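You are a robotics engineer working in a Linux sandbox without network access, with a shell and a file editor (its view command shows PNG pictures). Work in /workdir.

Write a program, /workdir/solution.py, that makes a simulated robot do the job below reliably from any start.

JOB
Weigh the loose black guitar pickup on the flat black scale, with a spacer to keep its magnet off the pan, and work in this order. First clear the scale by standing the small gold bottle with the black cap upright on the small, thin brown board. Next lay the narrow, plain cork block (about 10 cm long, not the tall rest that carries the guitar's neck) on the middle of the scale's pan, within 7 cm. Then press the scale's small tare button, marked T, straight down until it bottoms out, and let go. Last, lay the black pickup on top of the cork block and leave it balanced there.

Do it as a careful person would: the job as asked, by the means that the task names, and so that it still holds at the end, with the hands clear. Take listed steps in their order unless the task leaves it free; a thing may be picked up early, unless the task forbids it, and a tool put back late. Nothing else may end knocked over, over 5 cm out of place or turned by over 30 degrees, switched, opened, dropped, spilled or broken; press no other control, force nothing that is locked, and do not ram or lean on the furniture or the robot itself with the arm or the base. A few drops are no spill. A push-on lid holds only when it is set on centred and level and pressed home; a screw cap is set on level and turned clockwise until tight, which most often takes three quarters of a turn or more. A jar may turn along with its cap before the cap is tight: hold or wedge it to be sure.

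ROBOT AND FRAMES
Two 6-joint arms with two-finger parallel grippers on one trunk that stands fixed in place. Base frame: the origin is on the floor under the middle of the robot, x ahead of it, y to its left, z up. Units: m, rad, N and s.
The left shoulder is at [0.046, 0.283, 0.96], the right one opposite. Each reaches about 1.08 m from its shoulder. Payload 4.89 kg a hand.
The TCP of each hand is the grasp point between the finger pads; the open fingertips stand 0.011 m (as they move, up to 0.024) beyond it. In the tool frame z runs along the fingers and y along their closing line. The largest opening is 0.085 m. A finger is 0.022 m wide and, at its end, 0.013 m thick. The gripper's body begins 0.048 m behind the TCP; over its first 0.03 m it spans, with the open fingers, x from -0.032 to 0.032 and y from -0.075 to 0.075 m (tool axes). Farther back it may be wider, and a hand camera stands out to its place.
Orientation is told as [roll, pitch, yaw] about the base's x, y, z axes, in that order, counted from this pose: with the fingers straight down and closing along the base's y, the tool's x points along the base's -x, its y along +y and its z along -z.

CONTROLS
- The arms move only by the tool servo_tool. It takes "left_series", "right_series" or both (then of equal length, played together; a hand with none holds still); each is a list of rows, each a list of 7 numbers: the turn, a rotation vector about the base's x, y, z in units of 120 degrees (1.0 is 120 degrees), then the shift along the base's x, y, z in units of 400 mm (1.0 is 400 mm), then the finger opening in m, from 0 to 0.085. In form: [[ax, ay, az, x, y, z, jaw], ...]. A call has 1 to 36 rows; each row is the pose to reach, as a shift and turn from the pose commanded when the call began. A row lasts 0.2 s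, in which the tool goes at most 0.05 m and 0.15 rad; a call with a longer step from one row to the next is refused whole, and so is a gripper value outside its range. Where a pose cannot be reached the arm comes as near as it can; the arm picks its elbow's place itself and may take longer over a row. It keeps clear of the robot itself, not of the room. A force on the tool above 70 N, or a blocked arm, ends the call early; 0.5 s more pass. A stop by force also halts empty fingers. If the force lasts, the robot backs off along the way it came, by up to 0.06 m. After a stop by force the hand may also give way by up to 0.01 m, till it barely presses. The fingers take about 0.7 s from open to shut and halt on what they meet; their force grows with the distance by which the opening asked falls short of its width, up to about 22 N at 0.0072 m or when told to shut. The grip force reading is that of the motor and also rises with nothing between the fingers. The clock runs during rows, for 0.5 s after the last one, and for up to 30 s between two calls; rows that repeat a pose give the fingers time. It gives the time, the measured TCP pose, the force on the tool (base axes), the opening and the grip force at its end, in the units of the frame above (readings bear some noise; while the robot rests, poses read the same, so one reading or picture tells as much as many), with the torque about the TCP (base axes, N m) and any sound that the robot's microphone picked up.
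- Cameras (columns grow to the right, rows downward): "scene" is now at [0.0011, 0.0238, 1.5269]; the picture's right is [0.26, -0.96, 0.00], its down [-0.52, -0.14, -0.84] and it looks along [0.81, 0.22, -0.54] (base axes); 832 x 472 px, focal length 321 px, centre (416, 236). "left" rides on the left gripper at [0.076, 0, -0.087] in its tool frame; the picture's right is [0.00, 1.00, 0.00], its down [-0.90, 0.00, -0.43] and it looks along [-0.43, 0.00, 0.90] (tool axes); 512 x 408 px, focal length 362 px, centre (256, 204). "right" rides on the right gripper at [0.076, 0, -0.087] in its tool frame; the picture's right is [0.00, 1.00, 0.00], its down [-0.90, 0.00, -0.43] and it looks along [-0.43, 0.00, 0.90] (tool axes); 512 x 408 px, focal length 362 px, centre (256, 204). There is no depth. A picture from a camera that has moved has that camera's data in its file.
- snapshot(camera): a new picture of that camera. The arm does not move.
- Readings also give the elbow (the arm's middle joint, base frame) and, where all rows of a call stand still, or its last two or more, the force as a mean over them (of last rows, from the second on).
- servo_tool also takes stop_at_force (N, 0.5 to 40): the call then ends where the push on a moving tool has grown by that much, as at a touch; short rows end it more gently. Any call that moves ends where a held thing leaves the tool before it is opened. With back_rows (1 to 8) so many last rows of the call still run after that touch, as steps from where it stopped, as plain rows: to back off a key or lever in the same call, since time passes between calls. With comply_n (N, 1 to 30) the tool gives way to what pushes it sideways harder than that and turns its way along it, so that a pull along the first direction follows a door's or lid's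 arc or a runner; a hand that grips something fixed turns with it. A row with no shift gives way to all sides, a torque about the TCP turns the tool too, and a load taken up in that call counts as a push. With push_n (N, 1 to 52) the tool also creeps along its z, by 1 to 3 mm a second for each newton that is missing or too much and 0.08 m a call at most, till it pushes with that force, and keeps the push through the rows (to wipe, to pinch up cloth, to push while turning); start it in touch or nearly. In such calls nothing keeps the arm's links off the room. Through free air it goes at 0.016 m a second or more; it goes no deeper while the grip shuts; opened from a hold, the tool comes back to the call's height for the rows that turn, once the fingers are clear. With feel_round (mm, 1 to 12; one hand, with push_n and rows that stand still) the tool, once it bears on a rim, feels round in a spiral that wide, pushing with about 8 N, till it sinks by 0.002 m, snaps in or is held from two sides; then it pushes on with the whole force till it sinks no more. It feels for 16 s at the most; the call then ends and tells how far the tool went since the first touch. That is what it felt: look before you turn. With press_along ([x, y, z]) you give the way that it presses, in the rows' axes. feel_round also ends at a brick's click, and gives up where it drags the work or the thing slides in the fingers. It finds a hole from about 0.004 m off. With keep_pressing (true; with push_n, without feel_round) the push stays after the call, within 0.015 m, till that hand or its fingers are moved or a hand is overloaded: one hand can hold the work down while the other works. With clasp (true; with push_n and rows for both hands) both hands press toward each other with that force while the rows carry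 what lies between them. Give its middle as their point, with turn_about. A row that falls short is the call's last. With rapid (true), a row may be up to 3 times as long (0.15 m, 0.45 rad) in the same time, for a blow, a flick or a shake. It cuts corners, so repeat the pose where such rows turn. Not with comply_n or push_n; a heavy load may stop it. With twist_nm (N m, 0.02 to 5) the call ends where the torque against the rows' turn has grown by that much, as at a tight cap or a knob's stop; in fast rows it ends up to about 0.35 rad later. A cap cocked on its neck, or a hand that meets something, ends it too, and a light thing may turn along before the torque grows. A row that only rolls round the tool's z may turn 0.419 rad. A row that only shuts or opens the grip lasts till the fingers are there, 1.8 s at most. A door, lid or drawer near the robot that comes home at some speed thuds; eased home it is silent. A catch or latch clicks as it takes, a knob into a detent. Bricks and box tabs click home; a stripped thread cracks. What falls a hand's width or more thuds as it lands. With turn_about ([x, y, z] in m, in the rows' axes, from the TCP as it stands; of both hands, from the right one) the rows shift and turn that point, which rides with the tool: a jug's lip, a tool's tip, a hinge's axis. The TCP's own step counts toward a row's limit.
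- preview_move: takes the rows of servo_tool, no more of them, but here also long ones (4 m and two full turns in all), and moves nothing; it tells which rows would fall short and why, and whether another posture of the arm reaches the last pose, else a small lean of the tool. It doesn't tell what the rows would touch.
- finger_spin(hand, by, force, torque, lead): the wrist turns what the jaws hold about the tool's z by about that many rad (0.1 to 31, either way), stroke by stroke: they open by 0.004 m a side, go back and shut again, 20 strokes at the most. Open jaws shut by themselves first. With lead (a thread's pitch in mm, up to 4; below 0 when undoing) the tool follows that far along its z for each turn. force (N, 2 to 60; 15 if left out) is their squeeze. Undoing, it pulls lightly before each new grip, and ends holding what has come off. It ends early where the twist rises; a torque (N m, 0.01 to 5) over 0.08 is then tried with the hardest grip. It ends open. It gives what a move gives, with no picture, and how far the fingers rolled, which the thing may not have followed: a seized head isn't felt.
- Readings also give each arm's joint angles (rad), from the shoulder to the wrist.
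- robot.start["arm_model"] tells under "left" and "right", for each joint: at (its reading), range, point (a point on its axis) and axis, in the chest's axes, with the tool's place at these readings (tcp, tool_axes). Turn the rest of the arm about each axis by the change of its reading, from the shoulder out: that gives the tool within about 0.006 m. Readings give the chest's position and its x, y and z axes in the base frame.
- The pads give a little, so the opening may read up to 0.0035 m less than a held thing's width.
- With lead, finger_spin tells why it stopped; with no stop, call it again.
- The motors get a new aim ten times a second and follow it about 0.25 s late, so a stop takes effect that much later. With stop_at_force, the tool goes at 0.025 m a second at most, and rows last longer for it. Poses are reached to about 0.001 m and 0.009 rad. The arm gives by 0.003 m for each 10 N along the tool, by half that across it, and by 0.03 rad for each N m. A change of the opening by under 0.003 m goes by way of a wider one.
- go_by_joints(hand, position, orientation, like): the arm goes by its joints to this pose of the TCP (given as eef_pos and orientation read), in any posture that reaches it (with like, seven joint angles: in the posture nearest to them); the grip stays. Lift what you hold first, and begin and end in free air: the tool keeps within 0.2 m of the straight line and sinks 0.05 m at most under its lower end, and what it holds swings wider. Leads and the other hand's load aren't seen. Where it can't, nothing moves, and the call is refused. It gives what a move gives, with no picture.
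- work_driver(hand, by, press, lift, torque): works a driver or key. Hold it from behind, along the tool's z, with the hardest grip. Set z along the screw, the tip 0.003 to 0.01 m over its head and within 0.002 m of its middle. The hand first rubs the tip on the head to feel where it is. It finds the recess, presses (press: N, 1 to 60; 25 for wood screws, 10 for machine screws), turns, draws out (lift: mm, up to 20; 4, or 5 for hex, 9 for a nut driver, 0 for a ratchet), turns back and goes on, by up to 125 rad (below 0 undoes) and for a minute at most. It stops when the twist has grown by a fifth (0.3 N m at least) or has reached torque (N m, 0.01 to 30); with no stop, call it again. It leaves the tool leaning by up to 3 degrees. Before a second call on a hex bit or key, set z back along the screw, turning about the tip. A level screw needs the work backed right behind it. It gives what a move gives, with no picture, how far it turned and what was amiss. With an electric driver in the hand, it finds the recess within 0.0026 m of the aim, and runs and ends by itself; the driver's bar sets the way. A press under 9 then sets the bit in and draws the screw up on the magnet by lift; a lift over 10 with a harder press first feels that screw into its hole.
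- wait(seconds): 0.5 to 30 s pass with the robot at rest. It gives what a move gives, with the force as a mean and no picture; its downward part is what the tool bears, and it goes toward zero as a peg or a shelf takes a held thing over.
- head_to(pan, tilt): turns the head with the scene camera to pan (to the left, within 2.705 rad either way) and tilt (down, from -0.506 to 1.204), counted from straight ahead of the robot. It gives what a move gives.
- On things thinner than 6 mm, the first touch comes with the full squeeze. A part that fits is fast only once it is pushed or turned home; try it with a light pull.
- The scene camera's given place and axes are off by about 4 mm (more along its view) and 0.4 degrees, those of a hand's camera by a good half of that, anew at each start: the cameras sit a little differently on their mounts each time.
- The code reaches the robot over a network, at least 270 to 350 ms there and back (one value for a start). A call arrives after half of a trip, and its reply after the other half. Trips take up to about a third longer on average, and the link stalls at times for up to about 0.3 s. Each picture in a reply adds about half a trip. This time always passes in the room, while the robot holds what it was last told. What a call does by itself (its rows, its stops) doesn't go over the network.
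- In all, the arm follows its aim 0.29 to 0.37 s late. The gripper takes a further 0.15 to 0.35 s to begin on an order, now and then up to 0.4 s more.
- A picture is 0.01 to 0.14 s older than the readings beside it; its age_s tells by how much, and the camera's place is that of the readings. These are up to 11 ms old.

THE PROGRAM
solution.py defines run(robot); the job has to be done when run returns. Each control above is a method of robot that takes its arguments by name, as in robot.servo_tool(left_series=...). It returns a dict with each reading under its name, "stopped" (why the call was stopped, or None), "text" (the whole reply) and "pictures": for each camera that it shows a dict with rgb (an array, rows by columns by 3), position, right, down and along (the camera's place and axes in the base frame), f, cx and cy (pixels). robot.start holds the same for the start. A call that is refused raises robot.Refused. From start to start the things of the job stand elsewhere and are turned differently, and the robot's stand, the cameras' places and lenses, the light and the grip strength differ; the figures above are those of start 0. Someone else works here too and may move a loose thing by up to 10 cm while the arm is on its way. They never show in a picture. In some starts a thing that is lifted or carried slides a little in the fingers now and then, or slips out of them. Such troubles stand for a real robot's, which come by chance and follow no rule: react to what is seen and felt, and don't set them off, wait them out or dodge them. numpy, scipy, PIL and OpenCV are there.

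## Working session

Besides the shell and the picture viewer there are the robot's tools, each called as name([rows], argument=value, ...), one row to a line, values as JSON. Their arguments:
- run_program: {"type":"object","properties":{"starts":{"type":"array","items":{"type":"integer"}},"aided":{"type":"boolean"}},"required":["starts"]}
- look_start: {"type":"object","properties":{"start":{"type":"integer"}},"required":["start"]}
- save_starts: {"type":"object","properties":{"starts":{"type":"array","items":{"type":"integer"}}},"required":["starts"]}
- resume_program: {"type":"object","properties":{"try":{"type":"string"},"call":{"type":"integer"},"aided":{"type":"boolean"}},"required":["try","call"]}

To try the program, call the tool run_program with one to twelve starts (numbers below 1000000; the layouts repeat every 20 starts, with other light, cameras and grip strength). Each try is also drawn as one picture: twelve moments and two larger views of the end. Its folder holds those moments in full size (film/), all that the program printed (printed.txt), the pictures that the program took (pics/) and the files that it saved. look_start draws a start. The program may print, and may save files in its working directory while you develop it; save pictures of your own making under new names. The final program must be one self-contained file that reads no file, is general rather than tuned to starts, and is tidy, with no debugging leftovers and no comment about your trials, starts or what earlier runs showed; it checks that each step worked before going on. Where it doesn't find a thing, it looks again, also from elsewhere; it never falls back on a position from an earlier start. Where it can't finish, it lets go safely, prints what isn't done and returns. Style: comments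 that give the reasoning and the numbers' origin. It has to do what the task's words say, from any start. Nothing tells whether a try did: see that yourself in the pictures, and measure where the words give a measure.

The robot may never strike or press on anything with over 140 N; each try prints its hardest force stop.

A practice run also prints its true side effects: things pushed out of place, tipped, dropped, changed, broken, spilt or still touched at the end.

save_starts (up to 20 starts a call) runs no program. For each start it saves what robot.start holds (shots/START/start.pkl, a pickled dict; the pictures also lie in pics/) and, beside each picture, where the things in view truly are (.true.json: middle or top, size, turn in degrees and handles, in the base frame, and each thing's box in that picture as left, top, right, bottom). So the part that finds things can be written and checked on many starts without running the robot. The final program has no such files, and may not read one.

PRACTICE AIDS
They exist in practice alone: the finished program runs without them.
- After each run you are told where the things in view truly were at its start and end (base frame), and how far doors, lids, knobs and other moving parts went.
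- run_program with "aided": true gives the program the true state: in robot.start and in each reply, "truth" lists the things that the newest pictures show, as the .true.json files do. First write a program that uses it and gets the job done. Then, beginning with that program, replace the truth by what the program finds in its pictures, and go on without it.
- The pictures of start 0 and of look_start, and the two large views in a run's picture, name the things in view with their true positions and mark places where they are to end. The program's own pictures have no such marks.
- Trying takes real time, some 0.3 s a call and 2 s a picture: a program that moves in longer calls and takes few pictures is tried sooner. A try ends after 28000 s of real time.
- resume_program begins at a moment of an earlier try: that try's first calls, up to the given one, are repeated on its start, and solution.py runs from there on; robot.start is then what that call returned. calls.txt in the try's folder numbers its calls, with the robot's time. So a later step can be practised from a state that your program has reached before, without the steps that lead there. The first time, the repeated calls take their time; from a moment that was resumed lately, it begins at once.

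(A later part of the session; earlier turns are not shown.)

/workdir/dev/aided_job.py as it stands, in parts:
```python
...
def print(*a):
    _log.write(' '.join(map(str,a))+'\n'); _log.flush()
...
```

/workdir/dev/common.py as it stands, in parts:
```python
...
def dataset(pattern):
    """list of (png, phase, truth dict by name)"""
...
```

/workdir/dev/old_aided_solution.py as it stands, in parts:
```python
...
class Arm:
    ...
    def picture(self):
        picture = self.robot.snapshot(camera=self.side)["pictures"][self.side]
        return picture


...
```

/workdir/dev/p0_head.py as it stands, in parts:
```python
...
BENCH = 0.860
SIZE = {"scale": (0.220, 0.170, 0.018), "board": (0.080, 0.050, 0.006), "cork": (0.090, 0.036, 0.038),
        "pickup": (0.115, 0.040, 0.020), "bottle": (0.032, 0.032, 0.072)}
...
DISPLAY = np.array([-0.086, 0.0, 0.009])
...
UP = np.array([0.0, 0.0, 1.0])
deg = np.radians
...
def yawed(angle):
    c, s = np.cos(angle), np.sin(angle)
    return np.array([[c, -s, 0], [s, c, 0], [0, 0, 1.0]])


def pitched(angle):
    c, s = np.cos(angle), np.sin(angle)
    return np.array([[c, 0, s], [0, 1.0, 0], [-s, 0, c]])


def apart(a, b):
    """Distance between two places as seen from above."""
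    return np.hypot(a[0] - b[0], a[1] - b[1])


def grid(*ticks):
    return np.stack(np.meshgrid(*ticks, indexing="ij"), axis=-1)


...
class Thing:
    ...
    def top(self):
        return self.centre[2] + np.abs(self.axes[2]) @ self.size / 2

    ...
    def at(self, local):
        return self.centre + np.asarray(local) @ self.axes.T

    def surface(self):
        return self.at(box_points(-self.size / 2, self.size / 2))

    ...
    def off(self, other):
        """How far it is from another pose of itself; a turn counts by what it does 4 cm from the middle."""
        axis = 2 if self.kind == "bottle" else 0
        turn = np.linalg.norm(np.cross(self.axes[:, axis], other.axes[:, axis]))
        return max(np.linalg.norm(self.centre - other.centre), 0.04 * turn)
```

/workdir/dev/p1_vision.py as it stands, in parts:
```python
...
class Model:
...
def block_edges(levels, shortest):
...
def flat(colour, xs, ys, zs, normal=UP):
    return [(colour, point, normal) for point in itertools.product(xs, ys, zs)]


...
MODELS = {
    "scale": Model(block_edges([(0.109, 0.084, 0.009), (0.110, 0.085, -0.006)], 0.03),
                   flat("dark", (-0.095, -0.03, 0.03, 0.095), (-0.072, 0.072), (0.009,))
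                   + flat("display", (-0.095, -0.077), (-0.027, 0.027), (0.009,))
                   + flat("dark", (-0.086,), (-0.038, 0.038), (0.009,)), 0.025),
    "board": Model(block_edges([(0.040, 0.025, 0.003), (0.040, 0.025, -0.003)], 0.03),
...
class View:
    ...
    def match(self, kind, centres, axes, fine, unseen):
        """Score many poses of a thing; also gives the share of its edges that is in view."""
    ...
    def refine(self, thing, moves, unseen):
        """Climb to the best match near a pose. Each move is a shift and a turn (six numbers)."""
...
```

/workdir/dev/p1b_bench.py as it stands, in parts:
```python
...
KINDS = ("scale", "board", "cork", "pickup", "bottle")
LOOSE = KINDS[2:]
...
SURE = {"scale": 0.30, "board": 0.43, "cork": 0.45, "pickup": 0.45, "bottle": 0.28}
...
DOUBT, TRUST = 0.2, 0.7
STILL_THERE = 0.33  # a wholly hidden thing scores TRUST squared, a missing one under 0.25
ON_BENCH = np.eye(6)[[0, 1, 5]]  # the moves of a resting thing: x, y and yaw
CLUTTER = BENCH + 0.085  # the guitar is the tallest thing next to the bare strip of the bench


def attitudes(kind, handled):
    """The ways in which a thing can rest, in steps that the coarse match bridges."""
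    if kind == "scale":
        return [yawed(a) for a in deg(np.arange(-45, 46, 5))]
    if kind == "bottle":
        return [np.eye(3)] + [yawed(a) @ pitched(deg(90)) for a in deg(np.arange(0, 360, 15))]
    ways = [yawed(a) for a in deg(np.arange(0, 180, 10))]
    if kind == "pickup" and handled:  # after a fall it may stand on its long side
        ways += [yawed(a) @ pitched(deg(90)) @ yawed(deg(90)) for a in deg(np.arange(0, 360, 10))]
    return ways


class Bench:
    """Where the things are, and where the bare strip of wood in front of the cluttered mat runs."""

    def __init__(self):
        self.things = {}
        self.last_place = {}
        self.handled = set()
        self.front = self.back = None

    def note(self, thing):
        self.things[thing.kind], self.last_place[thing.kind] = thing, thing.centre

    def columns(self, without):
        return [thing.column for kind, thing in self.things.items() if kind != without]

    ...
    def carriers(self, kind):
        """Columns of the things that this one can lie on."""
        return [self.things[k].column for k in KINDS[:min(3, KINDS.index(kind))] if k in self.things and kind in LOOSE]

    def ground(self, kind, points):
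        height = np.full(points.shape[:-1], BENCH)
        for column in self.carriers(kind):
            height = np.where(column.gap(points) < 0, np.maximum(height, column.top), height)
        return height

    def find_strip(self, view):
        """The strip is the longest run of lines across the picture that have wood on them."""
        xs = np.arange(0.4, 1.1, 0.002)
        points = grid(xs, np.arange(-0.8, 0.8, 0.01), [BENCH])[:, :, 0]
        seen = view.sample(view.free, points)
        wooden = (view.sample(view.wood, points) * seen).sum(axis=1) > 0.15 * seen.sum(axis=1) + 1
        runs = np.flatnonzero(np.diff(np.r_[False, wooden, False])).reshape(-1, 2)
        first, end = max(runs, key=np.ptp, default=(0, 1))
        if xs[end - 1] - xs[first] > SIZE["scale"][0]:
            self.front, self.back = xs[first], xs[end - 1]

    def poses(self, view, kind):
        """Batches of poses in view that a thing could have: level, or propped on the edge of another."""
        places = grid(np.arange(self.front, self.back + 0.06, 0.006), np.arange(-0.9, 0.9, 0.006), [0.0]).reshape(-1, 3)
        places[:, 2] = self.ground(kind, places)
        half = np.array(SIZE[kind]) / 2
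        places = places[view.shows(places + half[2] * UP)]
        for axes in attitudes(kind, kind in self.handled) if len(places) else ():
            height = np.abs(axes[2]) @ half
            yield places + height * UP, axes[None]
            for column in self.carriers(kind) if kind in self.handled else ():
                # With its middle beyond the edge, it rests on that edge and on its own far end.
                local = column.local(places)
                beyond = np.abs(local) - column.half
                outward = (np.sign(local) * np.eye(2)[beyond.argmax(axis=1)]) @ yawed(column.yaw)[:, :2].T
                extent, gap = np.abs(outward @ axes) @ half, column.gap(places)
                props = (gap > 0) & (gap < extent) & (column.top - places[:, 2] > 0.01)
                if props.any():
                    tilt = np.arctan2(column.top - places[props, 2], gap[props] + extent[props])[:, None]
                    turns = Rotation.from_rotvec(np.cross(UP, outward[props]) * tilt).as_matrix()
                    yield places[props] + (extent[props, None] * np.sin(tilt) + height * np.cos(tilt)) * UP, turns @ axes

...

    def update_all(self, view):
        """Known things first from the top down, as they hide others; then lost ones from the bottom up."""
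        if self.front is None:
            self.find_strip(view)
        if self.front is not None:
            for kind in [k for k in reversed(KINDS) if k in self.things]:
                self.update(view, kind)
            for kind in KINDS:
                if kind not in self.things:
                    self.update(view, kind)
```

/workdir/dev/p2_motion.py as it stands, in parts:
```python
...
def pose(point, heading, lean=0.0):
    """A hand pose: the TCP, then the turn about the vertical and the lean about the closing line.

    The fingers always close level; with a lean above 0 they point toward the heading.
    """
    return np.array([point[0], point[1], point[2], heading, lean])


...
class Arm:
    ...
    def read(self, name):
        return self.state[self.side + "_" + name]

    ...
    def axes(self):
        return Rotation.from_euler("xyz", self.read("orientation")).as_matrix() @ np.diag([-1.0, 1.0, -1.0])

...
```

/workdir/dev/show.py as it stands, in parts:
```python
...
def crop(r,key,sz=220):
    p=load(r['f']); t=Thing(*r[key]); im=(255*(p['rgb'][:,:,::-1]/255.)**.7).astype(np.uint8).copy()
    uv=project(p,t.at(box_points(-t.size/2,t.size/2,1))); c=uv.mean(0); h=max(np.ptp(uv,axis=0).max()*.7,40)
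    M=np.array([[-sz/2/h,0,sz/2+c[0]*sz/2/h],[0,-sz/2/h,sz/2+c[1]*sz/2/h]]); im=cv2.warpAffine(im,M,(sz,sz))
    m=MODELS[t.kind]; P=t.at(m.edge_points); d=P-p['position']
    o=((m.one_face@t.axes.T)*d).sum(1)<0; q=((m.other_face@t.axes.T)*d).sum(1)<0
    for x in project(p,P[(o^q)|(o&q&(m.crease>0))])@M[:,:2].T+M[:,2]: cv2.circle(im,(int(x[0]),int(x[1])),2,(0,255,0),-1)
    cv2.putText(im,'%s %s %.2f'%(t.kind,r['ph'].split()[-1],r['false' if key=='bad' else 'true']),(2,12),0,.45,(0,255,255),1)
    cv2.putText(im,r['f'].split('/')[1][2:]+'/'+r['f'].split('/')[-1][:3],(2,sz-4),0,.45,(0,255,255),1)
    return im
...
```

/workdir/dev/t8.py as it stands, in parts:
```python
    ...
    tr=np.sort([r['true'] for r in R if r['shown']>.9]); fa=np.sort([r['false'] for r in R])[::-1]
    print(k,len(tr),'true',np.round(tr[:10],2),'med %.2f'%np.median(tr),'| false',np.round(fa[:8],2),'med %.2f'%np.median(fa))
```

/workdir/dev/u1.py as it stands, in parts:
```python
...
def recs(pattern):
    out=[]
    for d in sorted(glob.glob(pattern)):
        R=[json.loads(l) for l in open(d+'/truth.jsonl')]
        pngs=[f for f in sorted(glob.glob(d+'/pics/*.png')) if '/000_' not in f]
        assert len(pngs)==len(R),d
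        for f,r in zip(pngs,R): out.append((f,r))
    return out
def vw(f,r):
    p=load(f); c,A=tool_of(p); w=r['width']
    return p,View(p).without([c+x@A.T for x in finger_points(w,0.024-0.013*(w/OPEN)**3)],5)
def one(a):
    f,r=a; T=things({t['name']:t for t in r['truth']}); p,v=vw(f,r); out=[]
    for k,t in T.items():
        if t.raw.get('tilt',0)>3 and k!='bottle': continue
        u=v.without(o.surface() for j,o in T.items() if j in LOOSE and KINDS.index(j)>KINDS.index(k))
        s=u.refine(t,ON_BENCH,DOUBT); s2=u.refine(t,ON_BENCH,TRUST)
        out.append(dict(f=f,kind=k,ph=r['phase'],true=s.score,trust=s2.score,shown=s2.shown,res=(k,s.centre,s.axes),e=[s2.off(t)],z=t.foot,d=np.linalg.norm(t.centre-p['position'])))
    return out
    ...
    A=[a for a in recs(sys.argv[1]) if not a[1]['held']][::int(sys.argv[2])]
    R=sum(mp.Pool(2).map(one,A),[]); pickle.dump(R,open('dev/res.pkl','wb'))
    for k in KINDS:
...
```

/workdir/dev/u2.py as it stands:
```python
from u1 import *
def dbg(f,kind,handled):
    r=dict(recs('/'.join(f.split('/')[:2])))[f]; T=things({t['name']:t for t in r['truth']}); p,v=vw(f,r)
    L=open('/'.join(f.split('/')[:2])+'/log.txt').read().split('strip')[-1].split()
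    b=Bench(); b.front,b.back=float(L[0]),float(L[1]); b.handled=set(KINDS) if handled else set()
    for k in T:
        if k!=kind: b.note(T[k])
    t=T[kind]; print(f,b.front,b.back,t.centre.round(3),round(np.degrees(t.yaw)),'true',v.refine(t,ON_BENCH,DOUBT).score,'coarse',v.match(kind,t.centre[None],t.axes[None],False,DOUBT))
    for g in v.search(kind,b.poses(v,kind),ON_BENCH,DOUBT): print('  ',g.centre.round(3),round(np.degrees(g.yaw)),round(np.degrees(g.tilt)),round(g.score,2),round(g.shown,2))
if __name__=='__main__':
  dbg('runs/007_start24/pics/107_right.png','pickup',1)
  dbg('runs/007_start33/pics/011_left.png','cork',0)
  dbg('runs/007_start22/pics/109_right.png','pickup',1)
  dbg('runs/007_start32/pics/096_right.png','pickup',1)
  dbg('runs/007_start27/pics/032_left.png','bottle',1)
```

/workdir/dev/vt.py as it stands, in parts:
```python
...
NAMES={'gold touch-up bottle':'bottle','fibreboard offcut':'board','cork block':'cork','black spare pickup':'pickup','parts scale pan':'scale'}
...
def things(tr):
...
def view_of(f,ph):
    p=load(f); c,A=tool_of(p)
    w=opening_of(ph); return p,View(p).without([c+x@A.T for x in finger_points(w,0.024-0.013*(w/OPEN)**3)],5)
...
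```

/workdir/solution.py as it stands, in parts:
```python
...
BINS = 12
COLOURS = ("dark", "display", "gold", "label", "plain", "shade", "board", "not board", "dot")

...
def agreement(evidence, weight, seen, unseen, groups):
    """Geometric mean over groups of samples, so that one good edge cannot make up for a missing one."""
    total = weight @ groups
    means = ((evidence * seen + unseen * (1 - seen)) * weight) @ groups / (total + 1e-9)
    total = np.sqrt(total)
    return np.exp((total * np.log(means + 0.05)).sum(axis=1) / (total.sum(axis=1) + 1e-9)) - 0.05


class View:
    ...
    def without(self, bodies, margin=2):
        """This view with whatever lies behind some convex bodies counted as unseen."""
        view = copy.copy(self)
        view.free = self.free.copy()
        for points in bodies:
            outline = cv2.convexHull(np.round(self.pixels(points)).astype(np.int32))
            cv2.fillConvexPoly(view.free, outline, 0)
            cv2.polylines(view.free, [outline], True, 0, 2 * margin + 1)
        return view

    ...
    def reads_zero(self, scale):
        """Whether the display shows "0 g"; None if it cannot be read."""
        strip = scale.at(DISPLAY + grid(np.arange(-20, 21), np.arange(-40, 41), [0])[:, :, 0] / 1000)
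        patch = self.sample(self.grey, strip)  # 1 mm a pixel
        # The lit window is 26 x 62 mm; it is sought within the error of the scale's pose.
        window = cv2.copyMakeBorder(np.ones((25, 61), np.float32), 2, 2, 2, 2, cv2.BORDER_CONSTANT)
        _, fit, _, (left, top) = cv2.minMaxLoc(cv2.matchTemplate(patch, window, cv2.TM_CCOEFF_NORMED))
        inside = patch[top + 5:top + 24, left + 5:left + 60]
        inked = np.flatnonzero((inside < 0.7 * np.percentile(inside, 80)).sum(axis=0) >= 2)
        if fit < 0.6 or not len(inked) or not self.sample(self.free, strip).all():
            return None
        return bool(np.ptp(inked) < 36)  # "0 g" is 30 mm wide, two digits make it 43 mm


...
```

View /workdir/dev/m1.png

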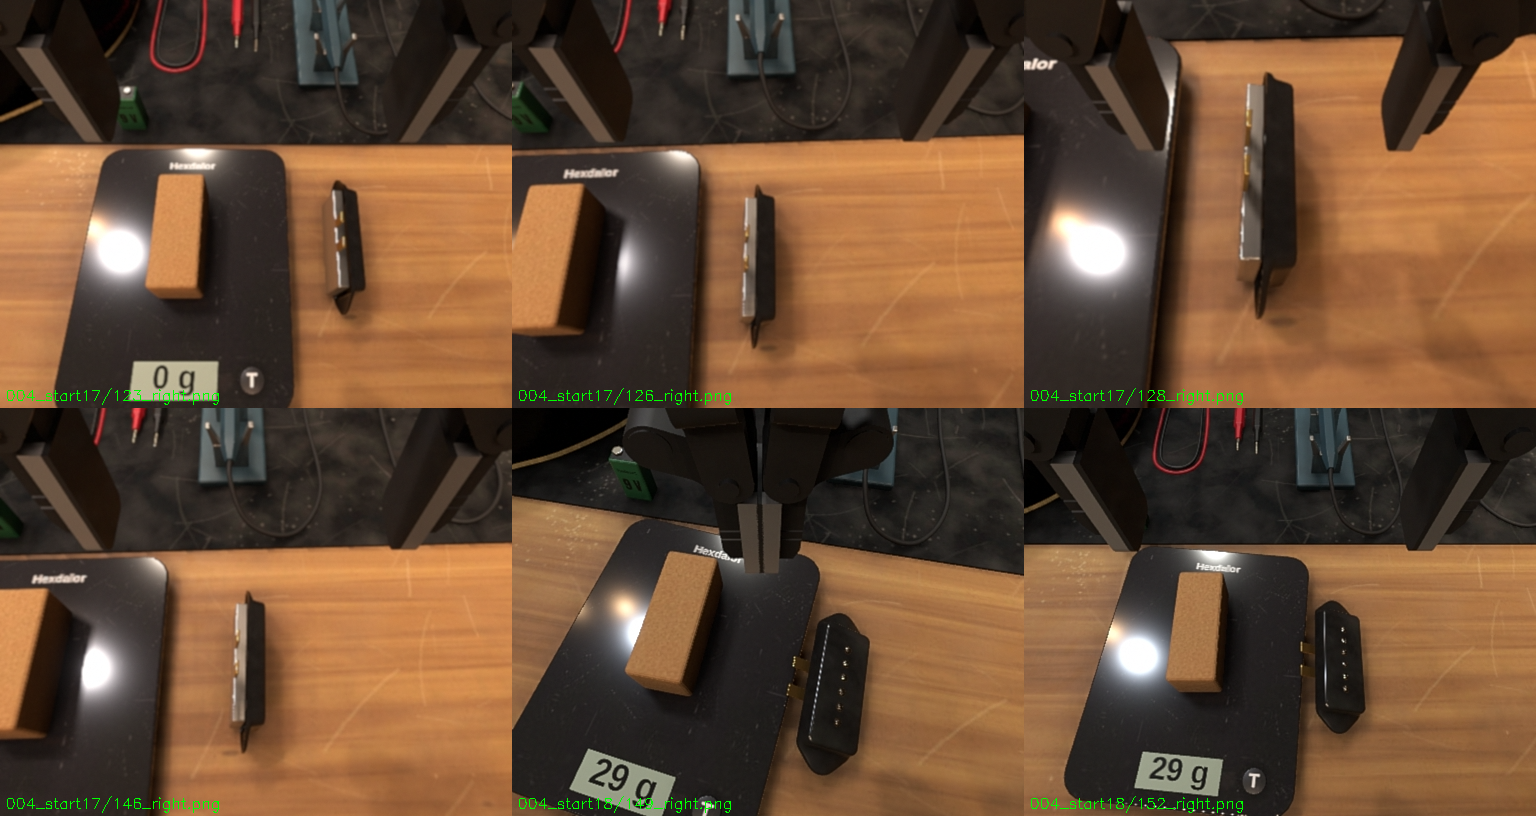

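```bash
cd /workdir; cat > dev/u3.py <<'E'
from u1 import *
def mk(top=(.0395,.0185,.009),rim=(.042,.020,-.009),ear=(.0565,.005),dz=.010,dx=.026,ez=None,nd=6):
    return Model(block_edges([top,rim,(*ear,rim[2])],0.015),
      flat("dark", (-0.033, -0.011, 0.011, 0.033), (-0.013, 0.013), (0.009,))+flat("dark", (-0.049, 0.049), (0,), (rim[2] if ez is None else ez,))+flat("dot", np.linspace(-dx,dx,6), (0,), (dz,)), 0.014)
V=eval(sys.argv[1]); M=[mk(**v) for v in V]
def one(a):
    f,r=a; T=things({t['name']:t for t in r['truth']}); t=T.get('pickup')
    if t is None or t.raw['tilt']>3: return
    p,v=vw(f,r)
    if v.match('pickup',t.centre[None],t.axes[None],1,.2)[1][0]<.95: return
    out=[]
    for m in M:
        MODELS['pickup']=m; s=v.refine(t,ON_BENCH,DOUBT); out.append((s.score,s.off(t),t.foot))
    return out
A=[a for a in recs('runs/00[67]_*') if not a[1]['held'] and any('pickup'==t['name'][-6:] for t in a[1]['truth'])][::2]
R=np.array([r for r in mp.Pool(2).map(one,A) if r]); up=R[:,0,2]>.87; print(len(R),up.sum())
for i,v in enumerate(V): print(v,'bench %.3f min %.2f | raised %.3f min %.2f | err %.2f'%(R[~up,i,0].mean(),R[~up,i,0].min(),R[up,i,0].mean(),R[up,i,0].min(),1000*R[:,i,1].mean()))
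E
time python3 dev/u3.py "[dict(ez=-.005)]+[dict(rim=(.042,.02,z),ear=(e,.005)) for z in (-.005,-.003,-.001,.001) for e in (.0545,.0565)]+[dict(rim=(a,b,-.002)) for a in (.040,.042,.044) for b in (.019,.020,.021)]+[dict(rim=(.042,.02,-.002),dx=d) for d in (.024,.025,.027)]+[dict(rim=(.042,.02,-.002),top=t) for t in ((.041,.0185,.009),(.0395,.0195,.009),(.041,.0195,.009),(.0395,.0175,.01))]+[dict(rim=(.042,.02,-.002),ear=(.0565,b)) for b in (.003,.007)]"
```

```text
73 12
{'ez': -0.005} bench 0.712 min 0.48 | raised 0.510 min 0.41 | err 2.57
{'rim': (0.042, 0.02, -0.005), 'ear': (0.0545, 0.005)} bench 0.728 min 0.49 | raised 0.516 min 0.43 | err 2.45
{'rim': (0.042, 0.02, -0.005), 'ear': (0.0565, 0.005)} bench 0.762 min 0.52 | raised 0.569 min 0.44 | err 2.36
{'rim': (0.042, 0.02, -0.003), 'ear': (0.0545, 0.005)} bench 0.746 min 0.49 | raised 0.548 min 0.44 | err 2.38
{'rim': (0.042, 0.02, -0.003), 'ear': (0.0565, 0.005)} bench 0.773 min 0.52 | raised 0.599 min 0.45 | err 2.28
{'rim': (0.042, 0.02, -0.001), 'ear': (0.0545, 0.005)} bench 0.756 min 0.51 | raised 0.565 min 0.41 | err 2.40
{'rim': (0.042, 0.02, -0.001), 'ear': (0.0565, 0.005)} bench 0.776 min 0.51 | raised 0.612 min 0.48 | err 2.34
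{'rim': (0.042, 0.02, 0.001), 'ear': (0.0545, 0.005)} bench 0.758 min 0.53 | raised 0.563 min 0.45 | err 2.52
{'rim': (0.042, 0.02, 0.001), 'ear': (0.0565, 0.005)} bench 0.770 min 0.53 | raised 0.604 min 0.40 | err 2.47
{'rim': (0.04, 0.019, -0.002)} bench 0.705 min 0.50 | raised 0.502 min 0.39 | err 2.74
{'rim': (0.04, 0.02, -0.002)} bench 0.697 min 0.50 | raised 0.494 min 0.40 | err 2.50
{'rim': (0.04, 0.021, -0.002)} bench 0.743 min 0.51 | raised 0.569 min 0.46 | err 2.39
{'rim': (0.042, 0.019, -0.002)} bench 0.778 min 0.53 | raised 0.596 min 0.43 | err 2.28
{'rim': (0.042, 0.02, -0.002)} bench 0.776 min 0.52 | raised 0.608 min 0.46 | err 2.28
{'rim': (0.042, 0.021, -0.002)} bench 0.752 min 0.52 | raised 0.593 min 0.48 | err 2.28
{'rim': (0.044, 0.019, -0.002)} bench 0.781 min 0.54 | raised 0.617 min 0.45 | err 2.26
{'rim': (0.044, 0.02, -0.002)} bench 0.772 min 0.52 | raised 0.617 min 0.45 | err 2.31
{'rim': (0.044, 0.021, -0.002)} bench 0.745 min 0.52 | raised 0.587 min 0.42 | err 2.32
{'rim': (0.042, 0.02, -0.002), 'dx': 0.024} bench 0.773 min 0.51 | raised 0.606 min 0.47 | err 2.34
{'rim': (0.042, 0.02, -0.002), 'dx': 0.025} bench 0.776 min 0.51 | raised 0.600 min 0.46 | err 2.33
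{'rim': (0.042, 0.02, -0.002), 'dx': 0.027} bench 0.771 min 0.52 | raised 0.606 min 0.46 | err 2.28
{'rim': (0.042, 0.02, -0.002), 'top': (0.041, 0.0185, 0.009)} bench 0.767 min 0.52 | raised 0.607 min 0.46 | err 2.35
{'rim': (0.042, 0.02, -0.002), 'top': (0.0395, 0.0195, 0.009)} bench 0.736 min 0.49 | raised 0.546 min 0.44 | err 2.32
{'rim': (0.042, 0.02, -0.002), 'top': (0.041, 0.0195, 0.009)} bench 0.709 min 0.50 | raised 0.512 min 0.38 | err 2.42
{'rim': (0.042, 0.02, -0.002), 'top': (0.0395, 0.0175, 0.01)} bench 0.780 min 0.51 | raised 0.604 min 0.45 | err 2.22
{'rim': (0.042, 0.02, -0.002), 'ear': (0.0565, 0.003)} bench 0.761 min 0.52 | raised 0.580 min 0.42 | err 2.33
{'rim': (0.042, 0.02, -0.002), 'ear': (0.0565, 0.007)} bench 0.763 min 0.51 | raised 0.610 min 0.46 | err 2.31
real	0m28.220s
user	0m46.167s
sys	0m6.785s
```

```bash
cd /workdir; cp dev/p1_vision.py dev/p1_vision_old.py; cat > dev/p1_vision.py <<'E'


# ------------------------------------------------------------------ what the things look like

BINS = 12  # edge directions, 15 degrees apart
COLOURS = ("dark", "pale", "dot", "gold", "label", "plain", "shade", "board", "not board")
SPOKES = [yawed(a)[:, 0] for a in deg(np.arange(0, 390, 30))]  # a round body as twelve flat faces


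class Model:
    """Sample points on a thing's edges and on its coloured patches, in its own frame.

    An edge is (group, start, end, the normals of its two faces, whether it shows as a crease),
    a patch is (colour, point, normal).
    """

    def __init__(self, edges, patches, spacing):
        samples = []
        for group, start, end, one, other, crease in edges:
            count = max(1, round(np.linalg.norm(end - start) / spacing))
            stride = (end - start) / count
            # The corners are rounded, so a tenth is left out at either end.
            samples += [(start + stride * (0.1 * count + 0.8 * (k + 0.5)), stride, one, other, crease, group)
                        for k in range(count)]
        self.edge_points, self.edge_strides, self.one_face, self.other_face, self.crease, groups = (
            np.array(column, np.float32) for column in zip(*samples))
        self.edge_groups = (groups[:, None] == np.unique(groups)).astype(np.float32)
        self.patch_points, self.patch_normals = (np.array([p[k] for p in patches], np.float32) for k in (1, 2))
        self.colour = np.array([COLOURS.index(p[0]) for p in patches])
        self.patch_groups = (self.colour[:, None] == np.unique(self.colour)).astype(np.float32)


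def block_edges(levels, shortest):
    """Edges of the convex body over centred rectangles, each given as (half length, half width, z)."""
    hull = ConvexHull([p for x, y, z in levels for p in itertools.product((-x, x), (-y, y), (z,))])
    for group, (i, j) in enumerate(itertools.combinations(range(len(hull.simplices)), 2)):
        ends = hull.points[np.intersect1d(hull.simplices[i], hull.simplices[j])]
        one, other = hull.equations[[i, j], :3]
        if len(ends) == 2 and one @ other < 0.99 and np.linalg.norm(ends[1] - ends[0]) > shortest:
            yield group, *ends, one, other, one @ other < 0.5


def round_edges(walls, rings):
    """Edges of a turned body: walls are (radius, low z, high z), rings (radius, z, which end they close or 0)."""
    for a, b in zip(SPOKES, SPOKES[1:]):
        before, after = yawed(deg(-15)) @ a, yawed(deg(15)) @ a
        for group, (radius, low, high) in enumerate(walls):
            yield group, radius * a + low * UP, radius * a + high * UP, before, after, False
        for group, (radius, z, end) in enumerate(rings, len(walls)):
            yield group, radius * a + z * UP, radius * b + z * UP, after, end * UP if end else after, True


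def flat(colour, xs, ys, zs, normal=UP):
    return [(colour, point, normal) for point in itertools.product(xs, ys, zs)]


def band(colour, radius, z, slope=0.0):
    return [(colour, radius * a + z * UP, a * np.cos(slope) + UP * np.sin(slope)) for a in SPOKES[1:]]


# Measured on the things themselves, less their rounded edges.
MODELS = {
    "scale": Model(block_edges([(0.109, 0.084, 0.009), (0.110, 0.085, -0.006)], 0.03),
                   flat("dark", (-0.095, -0.03, 0.03, 0.095), (-0.072, 0.072), (0.009,))
                   + flat("pale", (-0.095, -0.077), (-0.027, 0.027), (0.009,))  # the display
                   + flat("dark", (-0.086,), (-0.038, 0.038), (0.009,)), 0.025),
    "board": Model(block_edges([(0.040, 0.025, 0.003), (0.040, 0.025, -0.003)], 0.03),
                   flat("board", (-0.033, 0, 0.033), (-0.018, 0, 0.018), (0.003,))
                   + flat("not board", (-0.049, 0.049), (-0.016, 0, 0.016), (-0.003,))
                   + flat("not board", (-0.028, 0, 0.028), (-0.034, 0.034), (-0.003,)), 0.014),
    "cork": Model(block_edges([(0.0445, 0.0178, 0.0185), (0.0445, 0.0178, -0.0185)], 0.03),
                  flat("plain", (-0.034, -0.012, 0.012, 0.034), (-0.008, 0.008), (0.019,))
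                  + [p for s in (-1, 1) for p in flat("shade", (0.045 * s,), (-0.009, 0.009), (0,), (s, 0, 0))
                     + flat("shade", (-0.03, 0, 0.03), (0.018 * s,), (0,), (0, s, 0))], 0.014),
    # From above only its black cover shows, with two ears and a row of six screws.
    "pickup": Model(block_edges([(0.0395, 0.018, 0.010), (0.043, 0.0195, -0.002), (0.057, 0.005, -0.002)], 0.014),
                    flat("dark", (-0.033, -0.011, 0.011, 0.033), (-0.013, 0.013), (0.010,))
                    + flat("dark", (-0.049, 0.049), (0,), (-0.002,))
                    + flat("dot", np.linspace(-0.026, 0.026, 6), (0,), (0.010,)), 0.014),
    "bottle": Model(round_edges([(0.016, -0.034, 0.005), (0.0095, 0.022, 0.035)],
                                [(0.015, -0.036, -1), (0.016, 0.003, 0), (0.0095, 0.017, 0), (0.009, 0.036, 1)]),
                    band("gold", 0.0152, 0.008, 0.4) + band("gold", 0.0125, 0.013, 0.8)
                    + band("label", 0.016, -0.001) + band("label", 0.016, -0.024)
                    + band("dark", 0.0095, 0.028) + flat("dark", (-0.004, 0.004), (-0.004, 0.004), (0.036,)), 0.018),
}
# Standing on its long side, the pickup shows its metal base next to the cover.
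PICKUP_ON_EDGE = Model(block_edges([(0.040, 0.018, 0.010), (0.040, 0.018, -0.010)], 0.014),
                       flat("dark", (-0.03, -0.01, 0.01, 0.03), (0.019,), (0.004,), (0, 1, 0))
                       + flat("pale", (-0.033, -0.022, 0.022, 0.033), (0.018,), (-0.006,), (0, 1, 0))
                       + flat("dark", (-0.046, 0.046), (0.012,), (-0.001,), (0, 1, 0)), 0.012)


# ------------------------------------------------------------------ pictures

def blurred(image, sigma):
    return cv2.GaussianBlur(image, (0, 0), sigma)


def ramp(value, low, high):
    """0 at low and 1 at high, whichever of them is the greater."""
    return np.clip((value - low) / (high - low), 0, 1)


def tones(rgb, floor):
    """Lightness, redness and yellowness as logarithms, so that exposure and colour cast are mere offsets.

    The floor, in grey levels, keeps the grain of dark parts from being blown up.
    """
    red, green, blue = cv2.split(np.log(rgb + floor))
    return (red + green + blue) / 3, red - green, green - blue


def edge_maps(rgb):
    """For each direction, how clearly an edge runs that way (0 to 1); and how spot-like each pixel is."""
    # Hue counts for more than lightness: it parts cork and board from the bench, and shadows leave it alone.
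    slopes = [(cv2.Sobel(tone, -1, 1, 0) * weight / 8, cv2.Sobel(tone, -1, 0, 1) * weight / 8)
              for tone, weight in zip(tones(rgb, 15), (1, 4, 1.5))]
    xx, xy, yy = (blurred(sum(s[i] * s[j] for s in slopes), 0.7) for i, j in ((0, 0), (0, 1), (1, 1)))
    turns = np.arange(BINS, dtype=np.float32) * np.pi / BINS
    along = np.sqrt(np.abs([xx * c * c + 2 * xy * c * s + yy * s * s for c, s in zip(np.cos(turns), np.sin(turns))]))
    strength = np.maximum(np.roll(along, BINS // 2, axis=0) - 1.5 * along, 0)  # much change across, little along
    # Measured against the strongest edge nearby, faint and bold edges count alike; 0.02 is the wood's grain.
    return strength / (0.02 + cv2.dilate(strength.max(axis=0), np.ones((5, 5)))), along.min(axis=0)


def colour_maps(rgb, edges, spots, per_metre):
    """How well each pixel fits each of COLOURS (0 to 1), and where there is bare wood.

    Tones count from those of the bench's wood in the same picture, which takes out light and camera.
    Each ramp spans the gap between the tones measured on that part and on its surroundings.
    """
    light, red, yellow = tones(rgb, 6)
    wood = (red > 0.2) & (yellow > 0.2) & (light > 3.6)
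    light, red, yellow = (tone - (np.median(tone[wood]) if wood.mean() > 0.1 else usual)
                          for tone, usual in ((light, 4.76), (red, 0.37), (yellow, 0.44)))
    woody = ramp(red, -0.2, -0.12) * ramp(yellow, -0.25, -0.15)
    bare = woody * ramp(yellow, 0.35, 0.2)
    grey = ramp(red, -0.08, -0.16) * ramp(yellow, -0.1, -0.22)
    # The board is a little less red than the wood within some 6 cm of it.
    total, share = (blurred(cv2.resize(m, (64, 51), interpolation=cv2.INTER_AREA), 0.06 * per_metre * 64 / red.shape[1])
                    for m in (bare * red, bare))
    board = bare * ramp(cv2.resize(total / (share + 1e-3), red.shape[::-1]) - red, 0.0, 0.04)
    # The cork has the bench's colour, but no grain that runs one way.
    grain = np.hypot(blurred(edges[0] - edges[6], 3), blurred(edges[3] - edges[9], 3))
    maps = {"dark": grey * (1 - 0.3 * ramp(light, -0.3, 0.1)),  # glare makes black things bright
            "pale": grey * ramp(light, -0.5, -0.1),
            "dot": ramp(cv2.dilate(spots, np.ones((3, 3))), 0.02, 0.08),
            "gold": ramp(yellow, 0.15, 0.4),
            "label": ramp(red, 0.0, -0.06) * ramp(yellow, 0.15, 0.0) * ramp(light, -1.5, -0.9),
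            "plain": bare * (1 - 0.8 * ramp(grain, 0.07, 0.14)),
            "shade": woody * ramp(light, 0.0, -0.3),
            "board": board, "not board": 1 - board}
    return np.array([maps[name] for name in COLOURS], np.float32), bare


def agreement(evidence, weight, seen, unseen, groups):
    """Geometric mean over groups of samples, so that one good edge cannot make up for a missing one."""
    total = weight @ groups
    means = ((evidence * seen + unseen * (1 - seen)) * weight) @ groups / (total + 1e-9)
    total = np.sqrt(total)
    return np.exp((total * np.log(means + 0.05)).sum(axis=1) / (total.sum(axis=1) + 1e-9)) - 0.05


class View:
    """A hand camera's picture, prepared for matching models against it."""

    def __init__(self, picture):
        self.position = np.array(picture["position"])
        self.axes = np.column_stack([picture[k] for k in ("right", "down", "along")])
        distance = (self.position[2] - BENCH - 0.04) / max(0.5, -self.axes[2, 2])
        zoom = min(1.0, distance / picture["f"] / 0.0006)  # detail under 0.6 mm is only texture
        rgb = cv2.resize(np.asarray(picture["rgb"], np.float32), None, fx=zoom, fy=zoom, interpolation=cv2.INTER_AREA)
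        self.f, self.middle = picture["f"] * zoom, np.array([picture["cx"], picture["cy"]]) * zoom - 0.5
        self.grey = rgb.mean(axis=2)
        self.free = np.zeros_like(self.grey)  # 1 where nothing known blocks the view
        self.free[3:-3, 3:-3] = 1
        edges, spots = edge_maps(blurred(rgb, 0.7))
        colours, self.wood = colour_maps(blurred(rgb, 1.0), edges, spots, self.f / distance)
        # The coarse maps forgive 3.5 mm, half a step of the search, and the fine ones 1 mm.
        self.levels = []
        for slack in (0.0035, 0.001):
            radius = slack * self.f / distance
            disc = cv2.getStructuringElement(cv2.MORPH_ELLIPSE, (2 * round(radius) + 1,) * 2)
            self.levels.append([np.array([blurred(cv2.dilate(m, disc), 0.3 + radius / 2) for m in edges]),
                                np.array([blurred(m, 0.3 + radius / 2) for m in colours])])

    def pixels(self, points):
        local = (np.asarray(points) - self.position) @ self.axes
        return self.middle + self.f * local[..., :2] / np.maximum(local[..., 2:], 0.01)

    def shows(self, points):
        """Which points are in the picture and seen from steeply enough above to tell their place."""
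        pixels, rays = self.pixels(points), self.position - points
        steep = rays[..., 2] > np.sin(deg(35)) * np.linalg.norm(rays, axis=-1)
        return steep & ((pixels > 0) & (pixels < self.free.shape[::-1])).all(axis=-1)

    def sample(self, image, points):
        return cv2.remap(image, self.pixels(points).astype(np.float32), None, cv2.INTER_LINEAR)

    def without(self, bodies, margin=2):
        """This view with whatever lies behind some convex bodies counted as unseen."""
        view = copy.copy(self)
        view.free = self.free.copy()
        for points in bodies:
            outline = cv2.convexHull(np.round(self.pixels(points)).astype(np.int32))
            cv2.fillConvexPoly(view.free, outline, 0)
            cv2.polylines(view.free, [outline], True, 0, 2 * margin + 1)
        return view

    def match(self, kind, centres, axes, fine, unseen):
        """Score many poses of a thing, with a value for its unseen parts; also gives the share of its edges in view."""
        model = PICKUP_ON_EDGE if kind == "pickup" and axes[0, 2, 1] > 0.9 else MODELS[kind]
        free, (edges, colours) = self.free, self.levels[fine]
        turn = (self.axes.T @ axes).astype(np.float32)
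        shift = ((centres - self.position) @ self.axes).astype(np.float32).T[..., None]
        distance = np.linalg.norm(shift, axis=0)

        def turned(vectors):
            return np.moveaxis(turn @ vectors.T, -2, 0)

        def placed(points):
            x, y, z = place = turned(points) + shift
            scale = np.float32(self.f) / np.maximum(z, 0.01)
            column = np.clip(x * scale + np.float32(self.middle[0] + 0.5), 0, free.shape[1] - 1).astype(np.int32)
            row = np.clip(y * scale + np.float32(self.middle[1] + 0.5), 0, free.shape[0] - 1).astype(np.int32)
            return place, row * free.shape[1] + column

        def facing(normals, place):
            x, y, z = turned(normals)
            return (x * place[0] + y * place[1] + z * place[2]) / -distance

        place, pixel = placed(model.edge_points)
        dx, dy, dz = turned(model.edge_strides)
        right, down = dx - place[0] * dz / place[2], dy - place[1] * dz / place[2]
        direction = (np.arctan2(down, right) * (BINS / np.pi) + (BINS + 0.5)).astype(np.int32) % BINS
        # An edge shows as an outline, where just one of its faces is turned to the camera,
        # or as a crease, which fades as a face gets too slanted to part it from the outline.
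        one, other = facing(model.one_face, place), facing(model.other_face, place)
        weight = np.hypot(right, down) * ((one * other < 0) + model.crease * ramp(np.minimum(one, other), 0.05, 0.35))
        seen = free.take(pixel)
        shape = agreement(edges.take(direction * free.size + pixel), weight, seen, unseen, model.edge_groups)
        shown = (weight * seen).sum(axis=1) / (weight.sum(axis=1) + 1e-9)

        place, pixel = placed(model.patch_points)
        weight = ramp(facing(model.patch_normals, place), 0.1, 0.4)
        evidence = colours.take(model.colour * free.size + pixel)
        return shape * agreement(evidence, weight, free.take(pixel), unseen, model.patch_groups), shown

    def refine(self, thing, unseen):
        """Climb in x, y and yaw, by ever smaller steps, to the best match near a pose."""
        steps = grid(*[(0, -1, 1)] * 3).reshape(-1, 3)
        for size, fine in ((0.0025, False), (0.0015, True), (0.0006, True)):
            shifts = size * steps * [1, 1, 0]
            turns = np.array([yawed(k * size / (thing.size.max() / 2)) for k in steps[:, 2]])
            for _ in range(4):
                centres, axes = thing.centre + shifts, turns @ thing.axes
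                scores, shown = self.match(thing.kind, centres, axes, fine, unseen)
                best = scores.argmax()
                thing = Thing(thing.kind, centres[best], axes[best], scores[best], shown[best])
                if best == 0:
                    break
        return thing

    def search(self, kind, batches, unseen):
        """The six best distinct matches among batches of poses (centres, axes), refined."""
        guesses, kept = [], []
        for centres, axes in batches:
            scores, _ = self.match(kind, centres, axes, False, unseen)
            axes = np.broadcast_to(axes, (len(centres), 3, 3))
            guesses += [Thing(kind, centres[i], axes[i], scores[i]) for i in np.argsort(-scores)[:5]]
        for guess in sorted(guesses, key=lambda g: -g.score):
            if len(kept) < 6 and all(guess.off(other) > 0.01 for other in kept):
                kept.append(guess)
        return [self.refine(guess, unseen) for guess in kept]

    def reads_zero(self, scale):
        """Whether the display shows "0 g"; None if it cannot be read."""
        strip = scale.at(DISPLAY + grid(np.arange(-20, 21), np.arange(-40, 41), [0])[:, :, 0] / 1000)
        patch = self.sample(self.grey, strip)  # 1 mm a pixel
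        # The lit window is 26 x 62 mm; it is sought within the error of the scale's pose.
        window = cv2.copyMakeBorder(np.ones((25, 61), np.float32), 2, 2, 2, 2, cv2.BORDER_CONSTANT)
        _, fit, _, (left, top) = cv2.minMaxLoc(cv2.matchTemplate(patch, window, cv2.TM_CCOEFF_NORMED))
        inside = patch[top + 5:top + 24, left + 5:left + 60]
        inked = np.flatnonzero((inside < 0.7 * np.percentile(inside, 80)).sum(axis=0) >= 2)
        if fit < 0.6 or not len(inked) or not self.sample(self.free, strip).all():
            return None
        return bool(np.ptp(inked) < 36)  # "0 g" is 30 mm wide, two digits make it 43 mm
E
python3 - <<'E'
s=open('dev/p0_head.py').read().rstrip('\n')+'\n'; open('dev/p0_head.py','w').write(s)
s=open('dev/p1b_bench.py').read()
a=s.index('ON_BENCH ='); b=s.index('CLUTTER ='); s=s[:a]+s[b:]
a=s.index('def attitudes'); b=s.index('class Bench')
s=s[:a]+'''def attitudes(kind):
    """The ways in which a thing rests level, in steps that the coarse match bridges."""
    if kind == "scale":
        return [yawed(a) for a in deg(np.arange(-45, 46, 5))]
    if kind == "bottle":
        return [np.eye(3)] + [yawed(a) @ pitched(deg(90)) for a in deg(np.arange(0, 360, 15))]
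    return [yawed(a) for a in deg(np.arange(0, 180, 10))]


# The pickup's cover tapers, so on its long side it leans by 8 degrees.
ON_EDGE = [yawed(a) @ pitched(deg(98)) @ yawed(deg(90)) for a in deg(np.arange(0, 360, 10))]


'''+s[b:]
a=s.index('    def poses'); b=s.index('    def update_all')
s=s[:a]+'''    def places(self, view, kind):
        """Points 6 mm apart on the ground in view: the strip and the mat's edge."""
        places = grid(np.arange(self.front, self.back + 0.06, 0.006), np.arange(-0.9, 0.9, 0.006), [0.0]).reshape(-1, 3)
        places[:, 2] = self.ground(kind, places)
        return places[view.shows(places + SIZE[kind][2] / 2 * UP)]

    def level_poses(self, kind, places, ways):
        for axes in ways if len(places) else ():
            yield places + np.abs(axes[2]) @ SIZE[kind] / 2 * UP, axes[None]

    def propped_poses(self, kind, places):
        """With its middle beyond the edge of another, a thing rests on that edge and on its own far end."""
        half = np.array(SIZE[kind]) / 2
        for column in self.carriers(kind):
            local, gap = column.local(places), column.gap(places)
            side = np.eye(2)[(np.abs(local) - column.half).argmax(axis=1)]
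            outward = (np.sign(local) * side) @ yawed(column.yaw)[:, :2].T
            for axes in attitudes(kind):
                extent = np.abs(outward @ axes) @ half
                props = (gap > 0) & (gap < extent) & (column.top - places[:, 2] > 0.01)
                if props.any():
                    tilt = np.arctan2(column.top - places[props, 2], gap[props] + extent[props])[:, None]
                    turns = Rotation.from_rotvec(np.cross(UP, outward[props]) * tilt).as_matrix()
                    height = extent[props, None] * np.sin(tilt) + np.abs(axes[2]) @ half * np.cos(tilt)
                    yield places[props] + height * UP, turns @ axes

    def seek(self, view, kind):
        """The best match for a thing anywhere in a view, or None."""
        places = self.places(view, kind)
        found = view.search(kind, self.level_poses(kind, places, attitudes(kind)), DOUBT)
        if kind in self.handled:
            # After a fall it may lie askew nearby. Such poses fit more easily by chance and have to be a tenth better.
            near = places[(np.linalg.norm(places - self.last_place[kind], axis=1) < 0.2) & (places[:, 0] < self.back)]
            askew = view.search(kind, self.propped_poses(kind, near), DOUBT)
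            if kind == "pickup":
                askew += view.search(kind, self.level_poses(kind, near, ON_EDGE), DOUBT)
            found += [replace(thing, score=0.9 * thing.score) for thing in askew]
        return max(found, key=lambda thing: thing.score, default=None)

    def update(self, view, kind):
        """Confirm, move or forget a thing. True if the picture shows it."""
        above = LOOSE[max(0, KINDS.index(kind) - 1):]
        view = view.without(self.things[other].surface() for other in above if other in self.things)
        old, bar = self.things.pop(kind, None), SURE[kind]
        if old:
            same = view.refine(old, TRUST)
            if same.score > STILL_THERE:
                # Less than half of the edges do not fix a pose better than it was known.
                self.note(same if same.shown > 0.5 else replace(old, shown=same.shown))
                bar = max(bar, self.things[kind].score)
        if bar < SURE[kind] + 0.18:  # else nothing could fit much better
            best = self.seek(view, kind)
            if best and best.score > bar:
                self.note(best)
            elif best and kind not in self.things and best.centre[0] < self.back:
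                self.hunches[kind] = max(self.hunches.get(kind, best), best, key=lambda thing: thing.score)
        return kind in self.things and self.things[kind].shown > 0.5

'''+s[b:]
s=s.replace('''        self.last_place = {}
        self.handled = set()
''','''        self.last_place = {}
        self.hunches = {}  # for a lost thing, the best match on the strip that fell short of SURE
        self.handled = set()
''').replace('''thing, thing.centre

''','''thing, thing.centre
        self.hunches.pop(thing.kind, None)

''')
s=s.replace('''            self.front, self.back = xs[first], xs[end - 1]''','''            # The bench's front face passes for some 2 cm more of its top.
            self.front, self.back = xs[first] + 0.02, xs[end - 1]''')
open('dev/p1b_bench.py','w').write(s)
for f in ('dev/u1.py','dev/u2.py','dev/u3.py'):
    s=open(f).read().replace('ON_BENCH,',''); open(f,'w').write(s)
E
cat > dev/u4.py <<'E'
"""true vs false by family"""
from u1 import *
cv2.setNumThreads(1)
KIND=sys.argv[1]
def job(a):
    f,r=a; T=things({t['name']:t for t in r['truth']}); p,v=vw(f,r); d='/'.join(f.split('/')[:2])
    L=open(d+'/log.txt').read().split('strip')[-1].split(); b=Bench()
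    b.back=float(L[1]) if len(L)<6 else T['scale'].centre[0]+.126; b.front=b.back-.26
    for k in T:
        if k!=KIND: b.note(T[k])
    if KIND not in T: return []
    t=T[KIND]; v=v.without(o.surface() for k,o in b.things.items() if k in LOOSE and KINDS.index(k)>KINDS.index(KIND))
    P=b.places(v,KIND); near=P[P[:,0]<b.back]; out=[]
    shown=v.match(KIND,t.centre[None],t.axes[None],True,DOUBT)[1][0]
    for fam,B in [('level',b.level_poses(KIND,P,attitudes(KIND))),('prop',b.propped_poses(KIND,near))]+[('edge',b.level_poses(KIND,near,ON_EDGE))]*(KIND=='pickup'):
        res=sorted(v.search(KIND,B,DOUBT),key=lambda g:-g.score)
        good=[g for g in res if apart(g.centre,t.centre)<.015]; bad=[g for g in res if apart(g.centre,t.centre)>.04]
        pk=lambda g:(g[0].kind,g[0].centre,g[0].axes) if g else None
        out.append(dict(f=f,ph=r['phase'],kind=fam,true=good[0].score if good else 0,false=bad[0].score if bad else 0,res=pk(good or res) if shown>.9 else None,bad=pk(bad),shown=shown,tilt=t.raw.get('tilt',0)))
    return out
if __name__=='__main__':
    A=[a for a in recs(sys.argv[2]) if not a[1].get('held') and any(NAMES.get(t['name'])==KIND for t in a[1]['truth'])][::int(sys.argv[3])]
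    R=sum(mp.Pool(2).map(job,A,2),[]); pickle.dump(R,open('dev/res.pkl','wb'))
    for fam in ('level','prop','edge'):
        X=[r for r in R if r['kind']==fam]
        if X:
            tr=np.sort([r['true'] for r in X if r['shown']>.9]); fa=np.sort([r['false'] for r in X])[::-1]
            print(KIND,fam,len(X),'true low',tr[:6].round(2),'high',tr[-3:].round(2),'| false',fa[:8].round(2),'med %.2f'%np.median(fa))
E
cat > dev/u5.py <<'E'
from u1 import *
for f,ph,tr in dataset('runs/004_start1[78]'):
    t=tr.get('black spare pickup')
    if t and t['tilt']>8 and ph.split()[1] in('dropped','hover','pre'):
        T=things(tr); p,v=view_of(f,ph); b=Bench(); x=T['scale'].centre[0] if 'scale' in T else .71; b.front,b.back=x-.132,x+.126; b.handled={'pickup'}
        for k in T: b.note(T[k])
        g=b.seek(v,'pickup'); print(f,ph,t['centre'],t['tilt'],g.centre.round(3),g.axes[:,2].round(2),round(g.score,2))
E
python3 dev/u5.py; time python3 dev/u4.py pickup 'runs/00[67]*' 3
```

```text
runs/004_start17/pics/123_right.png pickup dropped [0.726, -0.129, 0.885] 98 [ 0.625 -0.018  0.899] [-0.99  0.01 -0.14] 0.32
runs/004_start17/pics/126_right.png pickup hover [0.726, -0.129, 0.885] 98 [ 0.728 -0.126  0.881] [-0.07 -0.99 -0.14] 0.29
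runs/004_start17/pics/128_right.png pickup pre [0.726, -0.129, 0.885] 98 [ 0.726 -0.125  0.881] [-0.03 -0.99 -0.14] 0.49
runs/004_start17/pics/136_right.png pickup hover [0.725, -0.138, 0.885] 98 [ 0.725 -0.135  0.881] [-0.06 -0.99 -0.14] 0.31
runs/004_start17/pics/138_right.png pickup pre [0.725, -0.138, 0.885] 98 [ 0.723 -0.135  0.881] [-0.02 -0.99 -0.14] 0.43
runs/004_start17/pics/146_right.png pickup hover [0.725, -0.147, 0.885] 98 [ 0.727 -0.144  0.881] [-0.04 -0.99 -0.14] 0.32
runs/004_start17/pics/148_right.png pickup pre [0.725, -0.147, 0.885] 98 [ 0.725 -0.144  0.881] [-0.03 -0.99 -0.14] 0.45
runs/004_start17/pics/156_right.png pickup hover [0.725, -0.156, 0.885] 98 [ 0.727 -0.153  0.881] [-0.05 -0.99 -0.14] 0.32
runs/004_start17/pics/158_right.png pickup pre [0.725, -0.156, 0.885] 98 [ 0.725 -0.152  0.881] [-0.04 -0.99 -0.14] 0.44
runs/004_start18/pics/152_right.png pickup dropped [0.706, -0.178, 0.878] 26 [ 0.707 -0.181  0.878] [-0.04 -0.34  0.94] 0.67
pickup level 171 true low [0.48 0.48 0.5  0.52 0.54 0.55] high [0.87 0.87 0.88] | false [0.34 0.33 0.32 0.31 0.31 0.3  0.3  0.3 ] med 0.21
pickup prop 171 true low [0. 0. 0. 0. 0. 0.] high [0.63 0.8  0.86] | false [0.58 0.5  0.48 0.46 0.45 0.45 0.42 0.42] med 0.24
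pickup edge 171 true low [0. 0. 0. 0. 0. 0.] high [0.32 0.37 0.37] | false [0.45 0.45 0.43 0.43 0.42 0.42 0.41 0.41] med 0.19
real	1m32.543s
user	2m59.171s
sys	0m3.526s
```

```bash
cd /workdir; sed -i 's/m=MODELS\[t.kind\]; P=t.at/m=PICKUP_ON_EDGE if t.axes[2,1]>.9 and t.kind=="pickup" else MODELS[t.kind]; P=t.at/' dev/show.py; cat >> dev/u5.py <<'E'
        R.append(dict(f=f,ph=ph,kind='onedge',true=g.score,false=0,res=(g.kind,g.centre,g.axes)))
pickle.dump(R,open('dev/res.pkl','wb'))
E
sed -i '1a R=[r for r in pickle.load(open("dev/res.pkl","rb")) if r["kind"]!="onedge"]' dev/u5.py; python3 dev/u5.py >/dev/null; python3 dev/show.py prop:bad edge:bad onedge:res level:res
```

```text
(no output)
```

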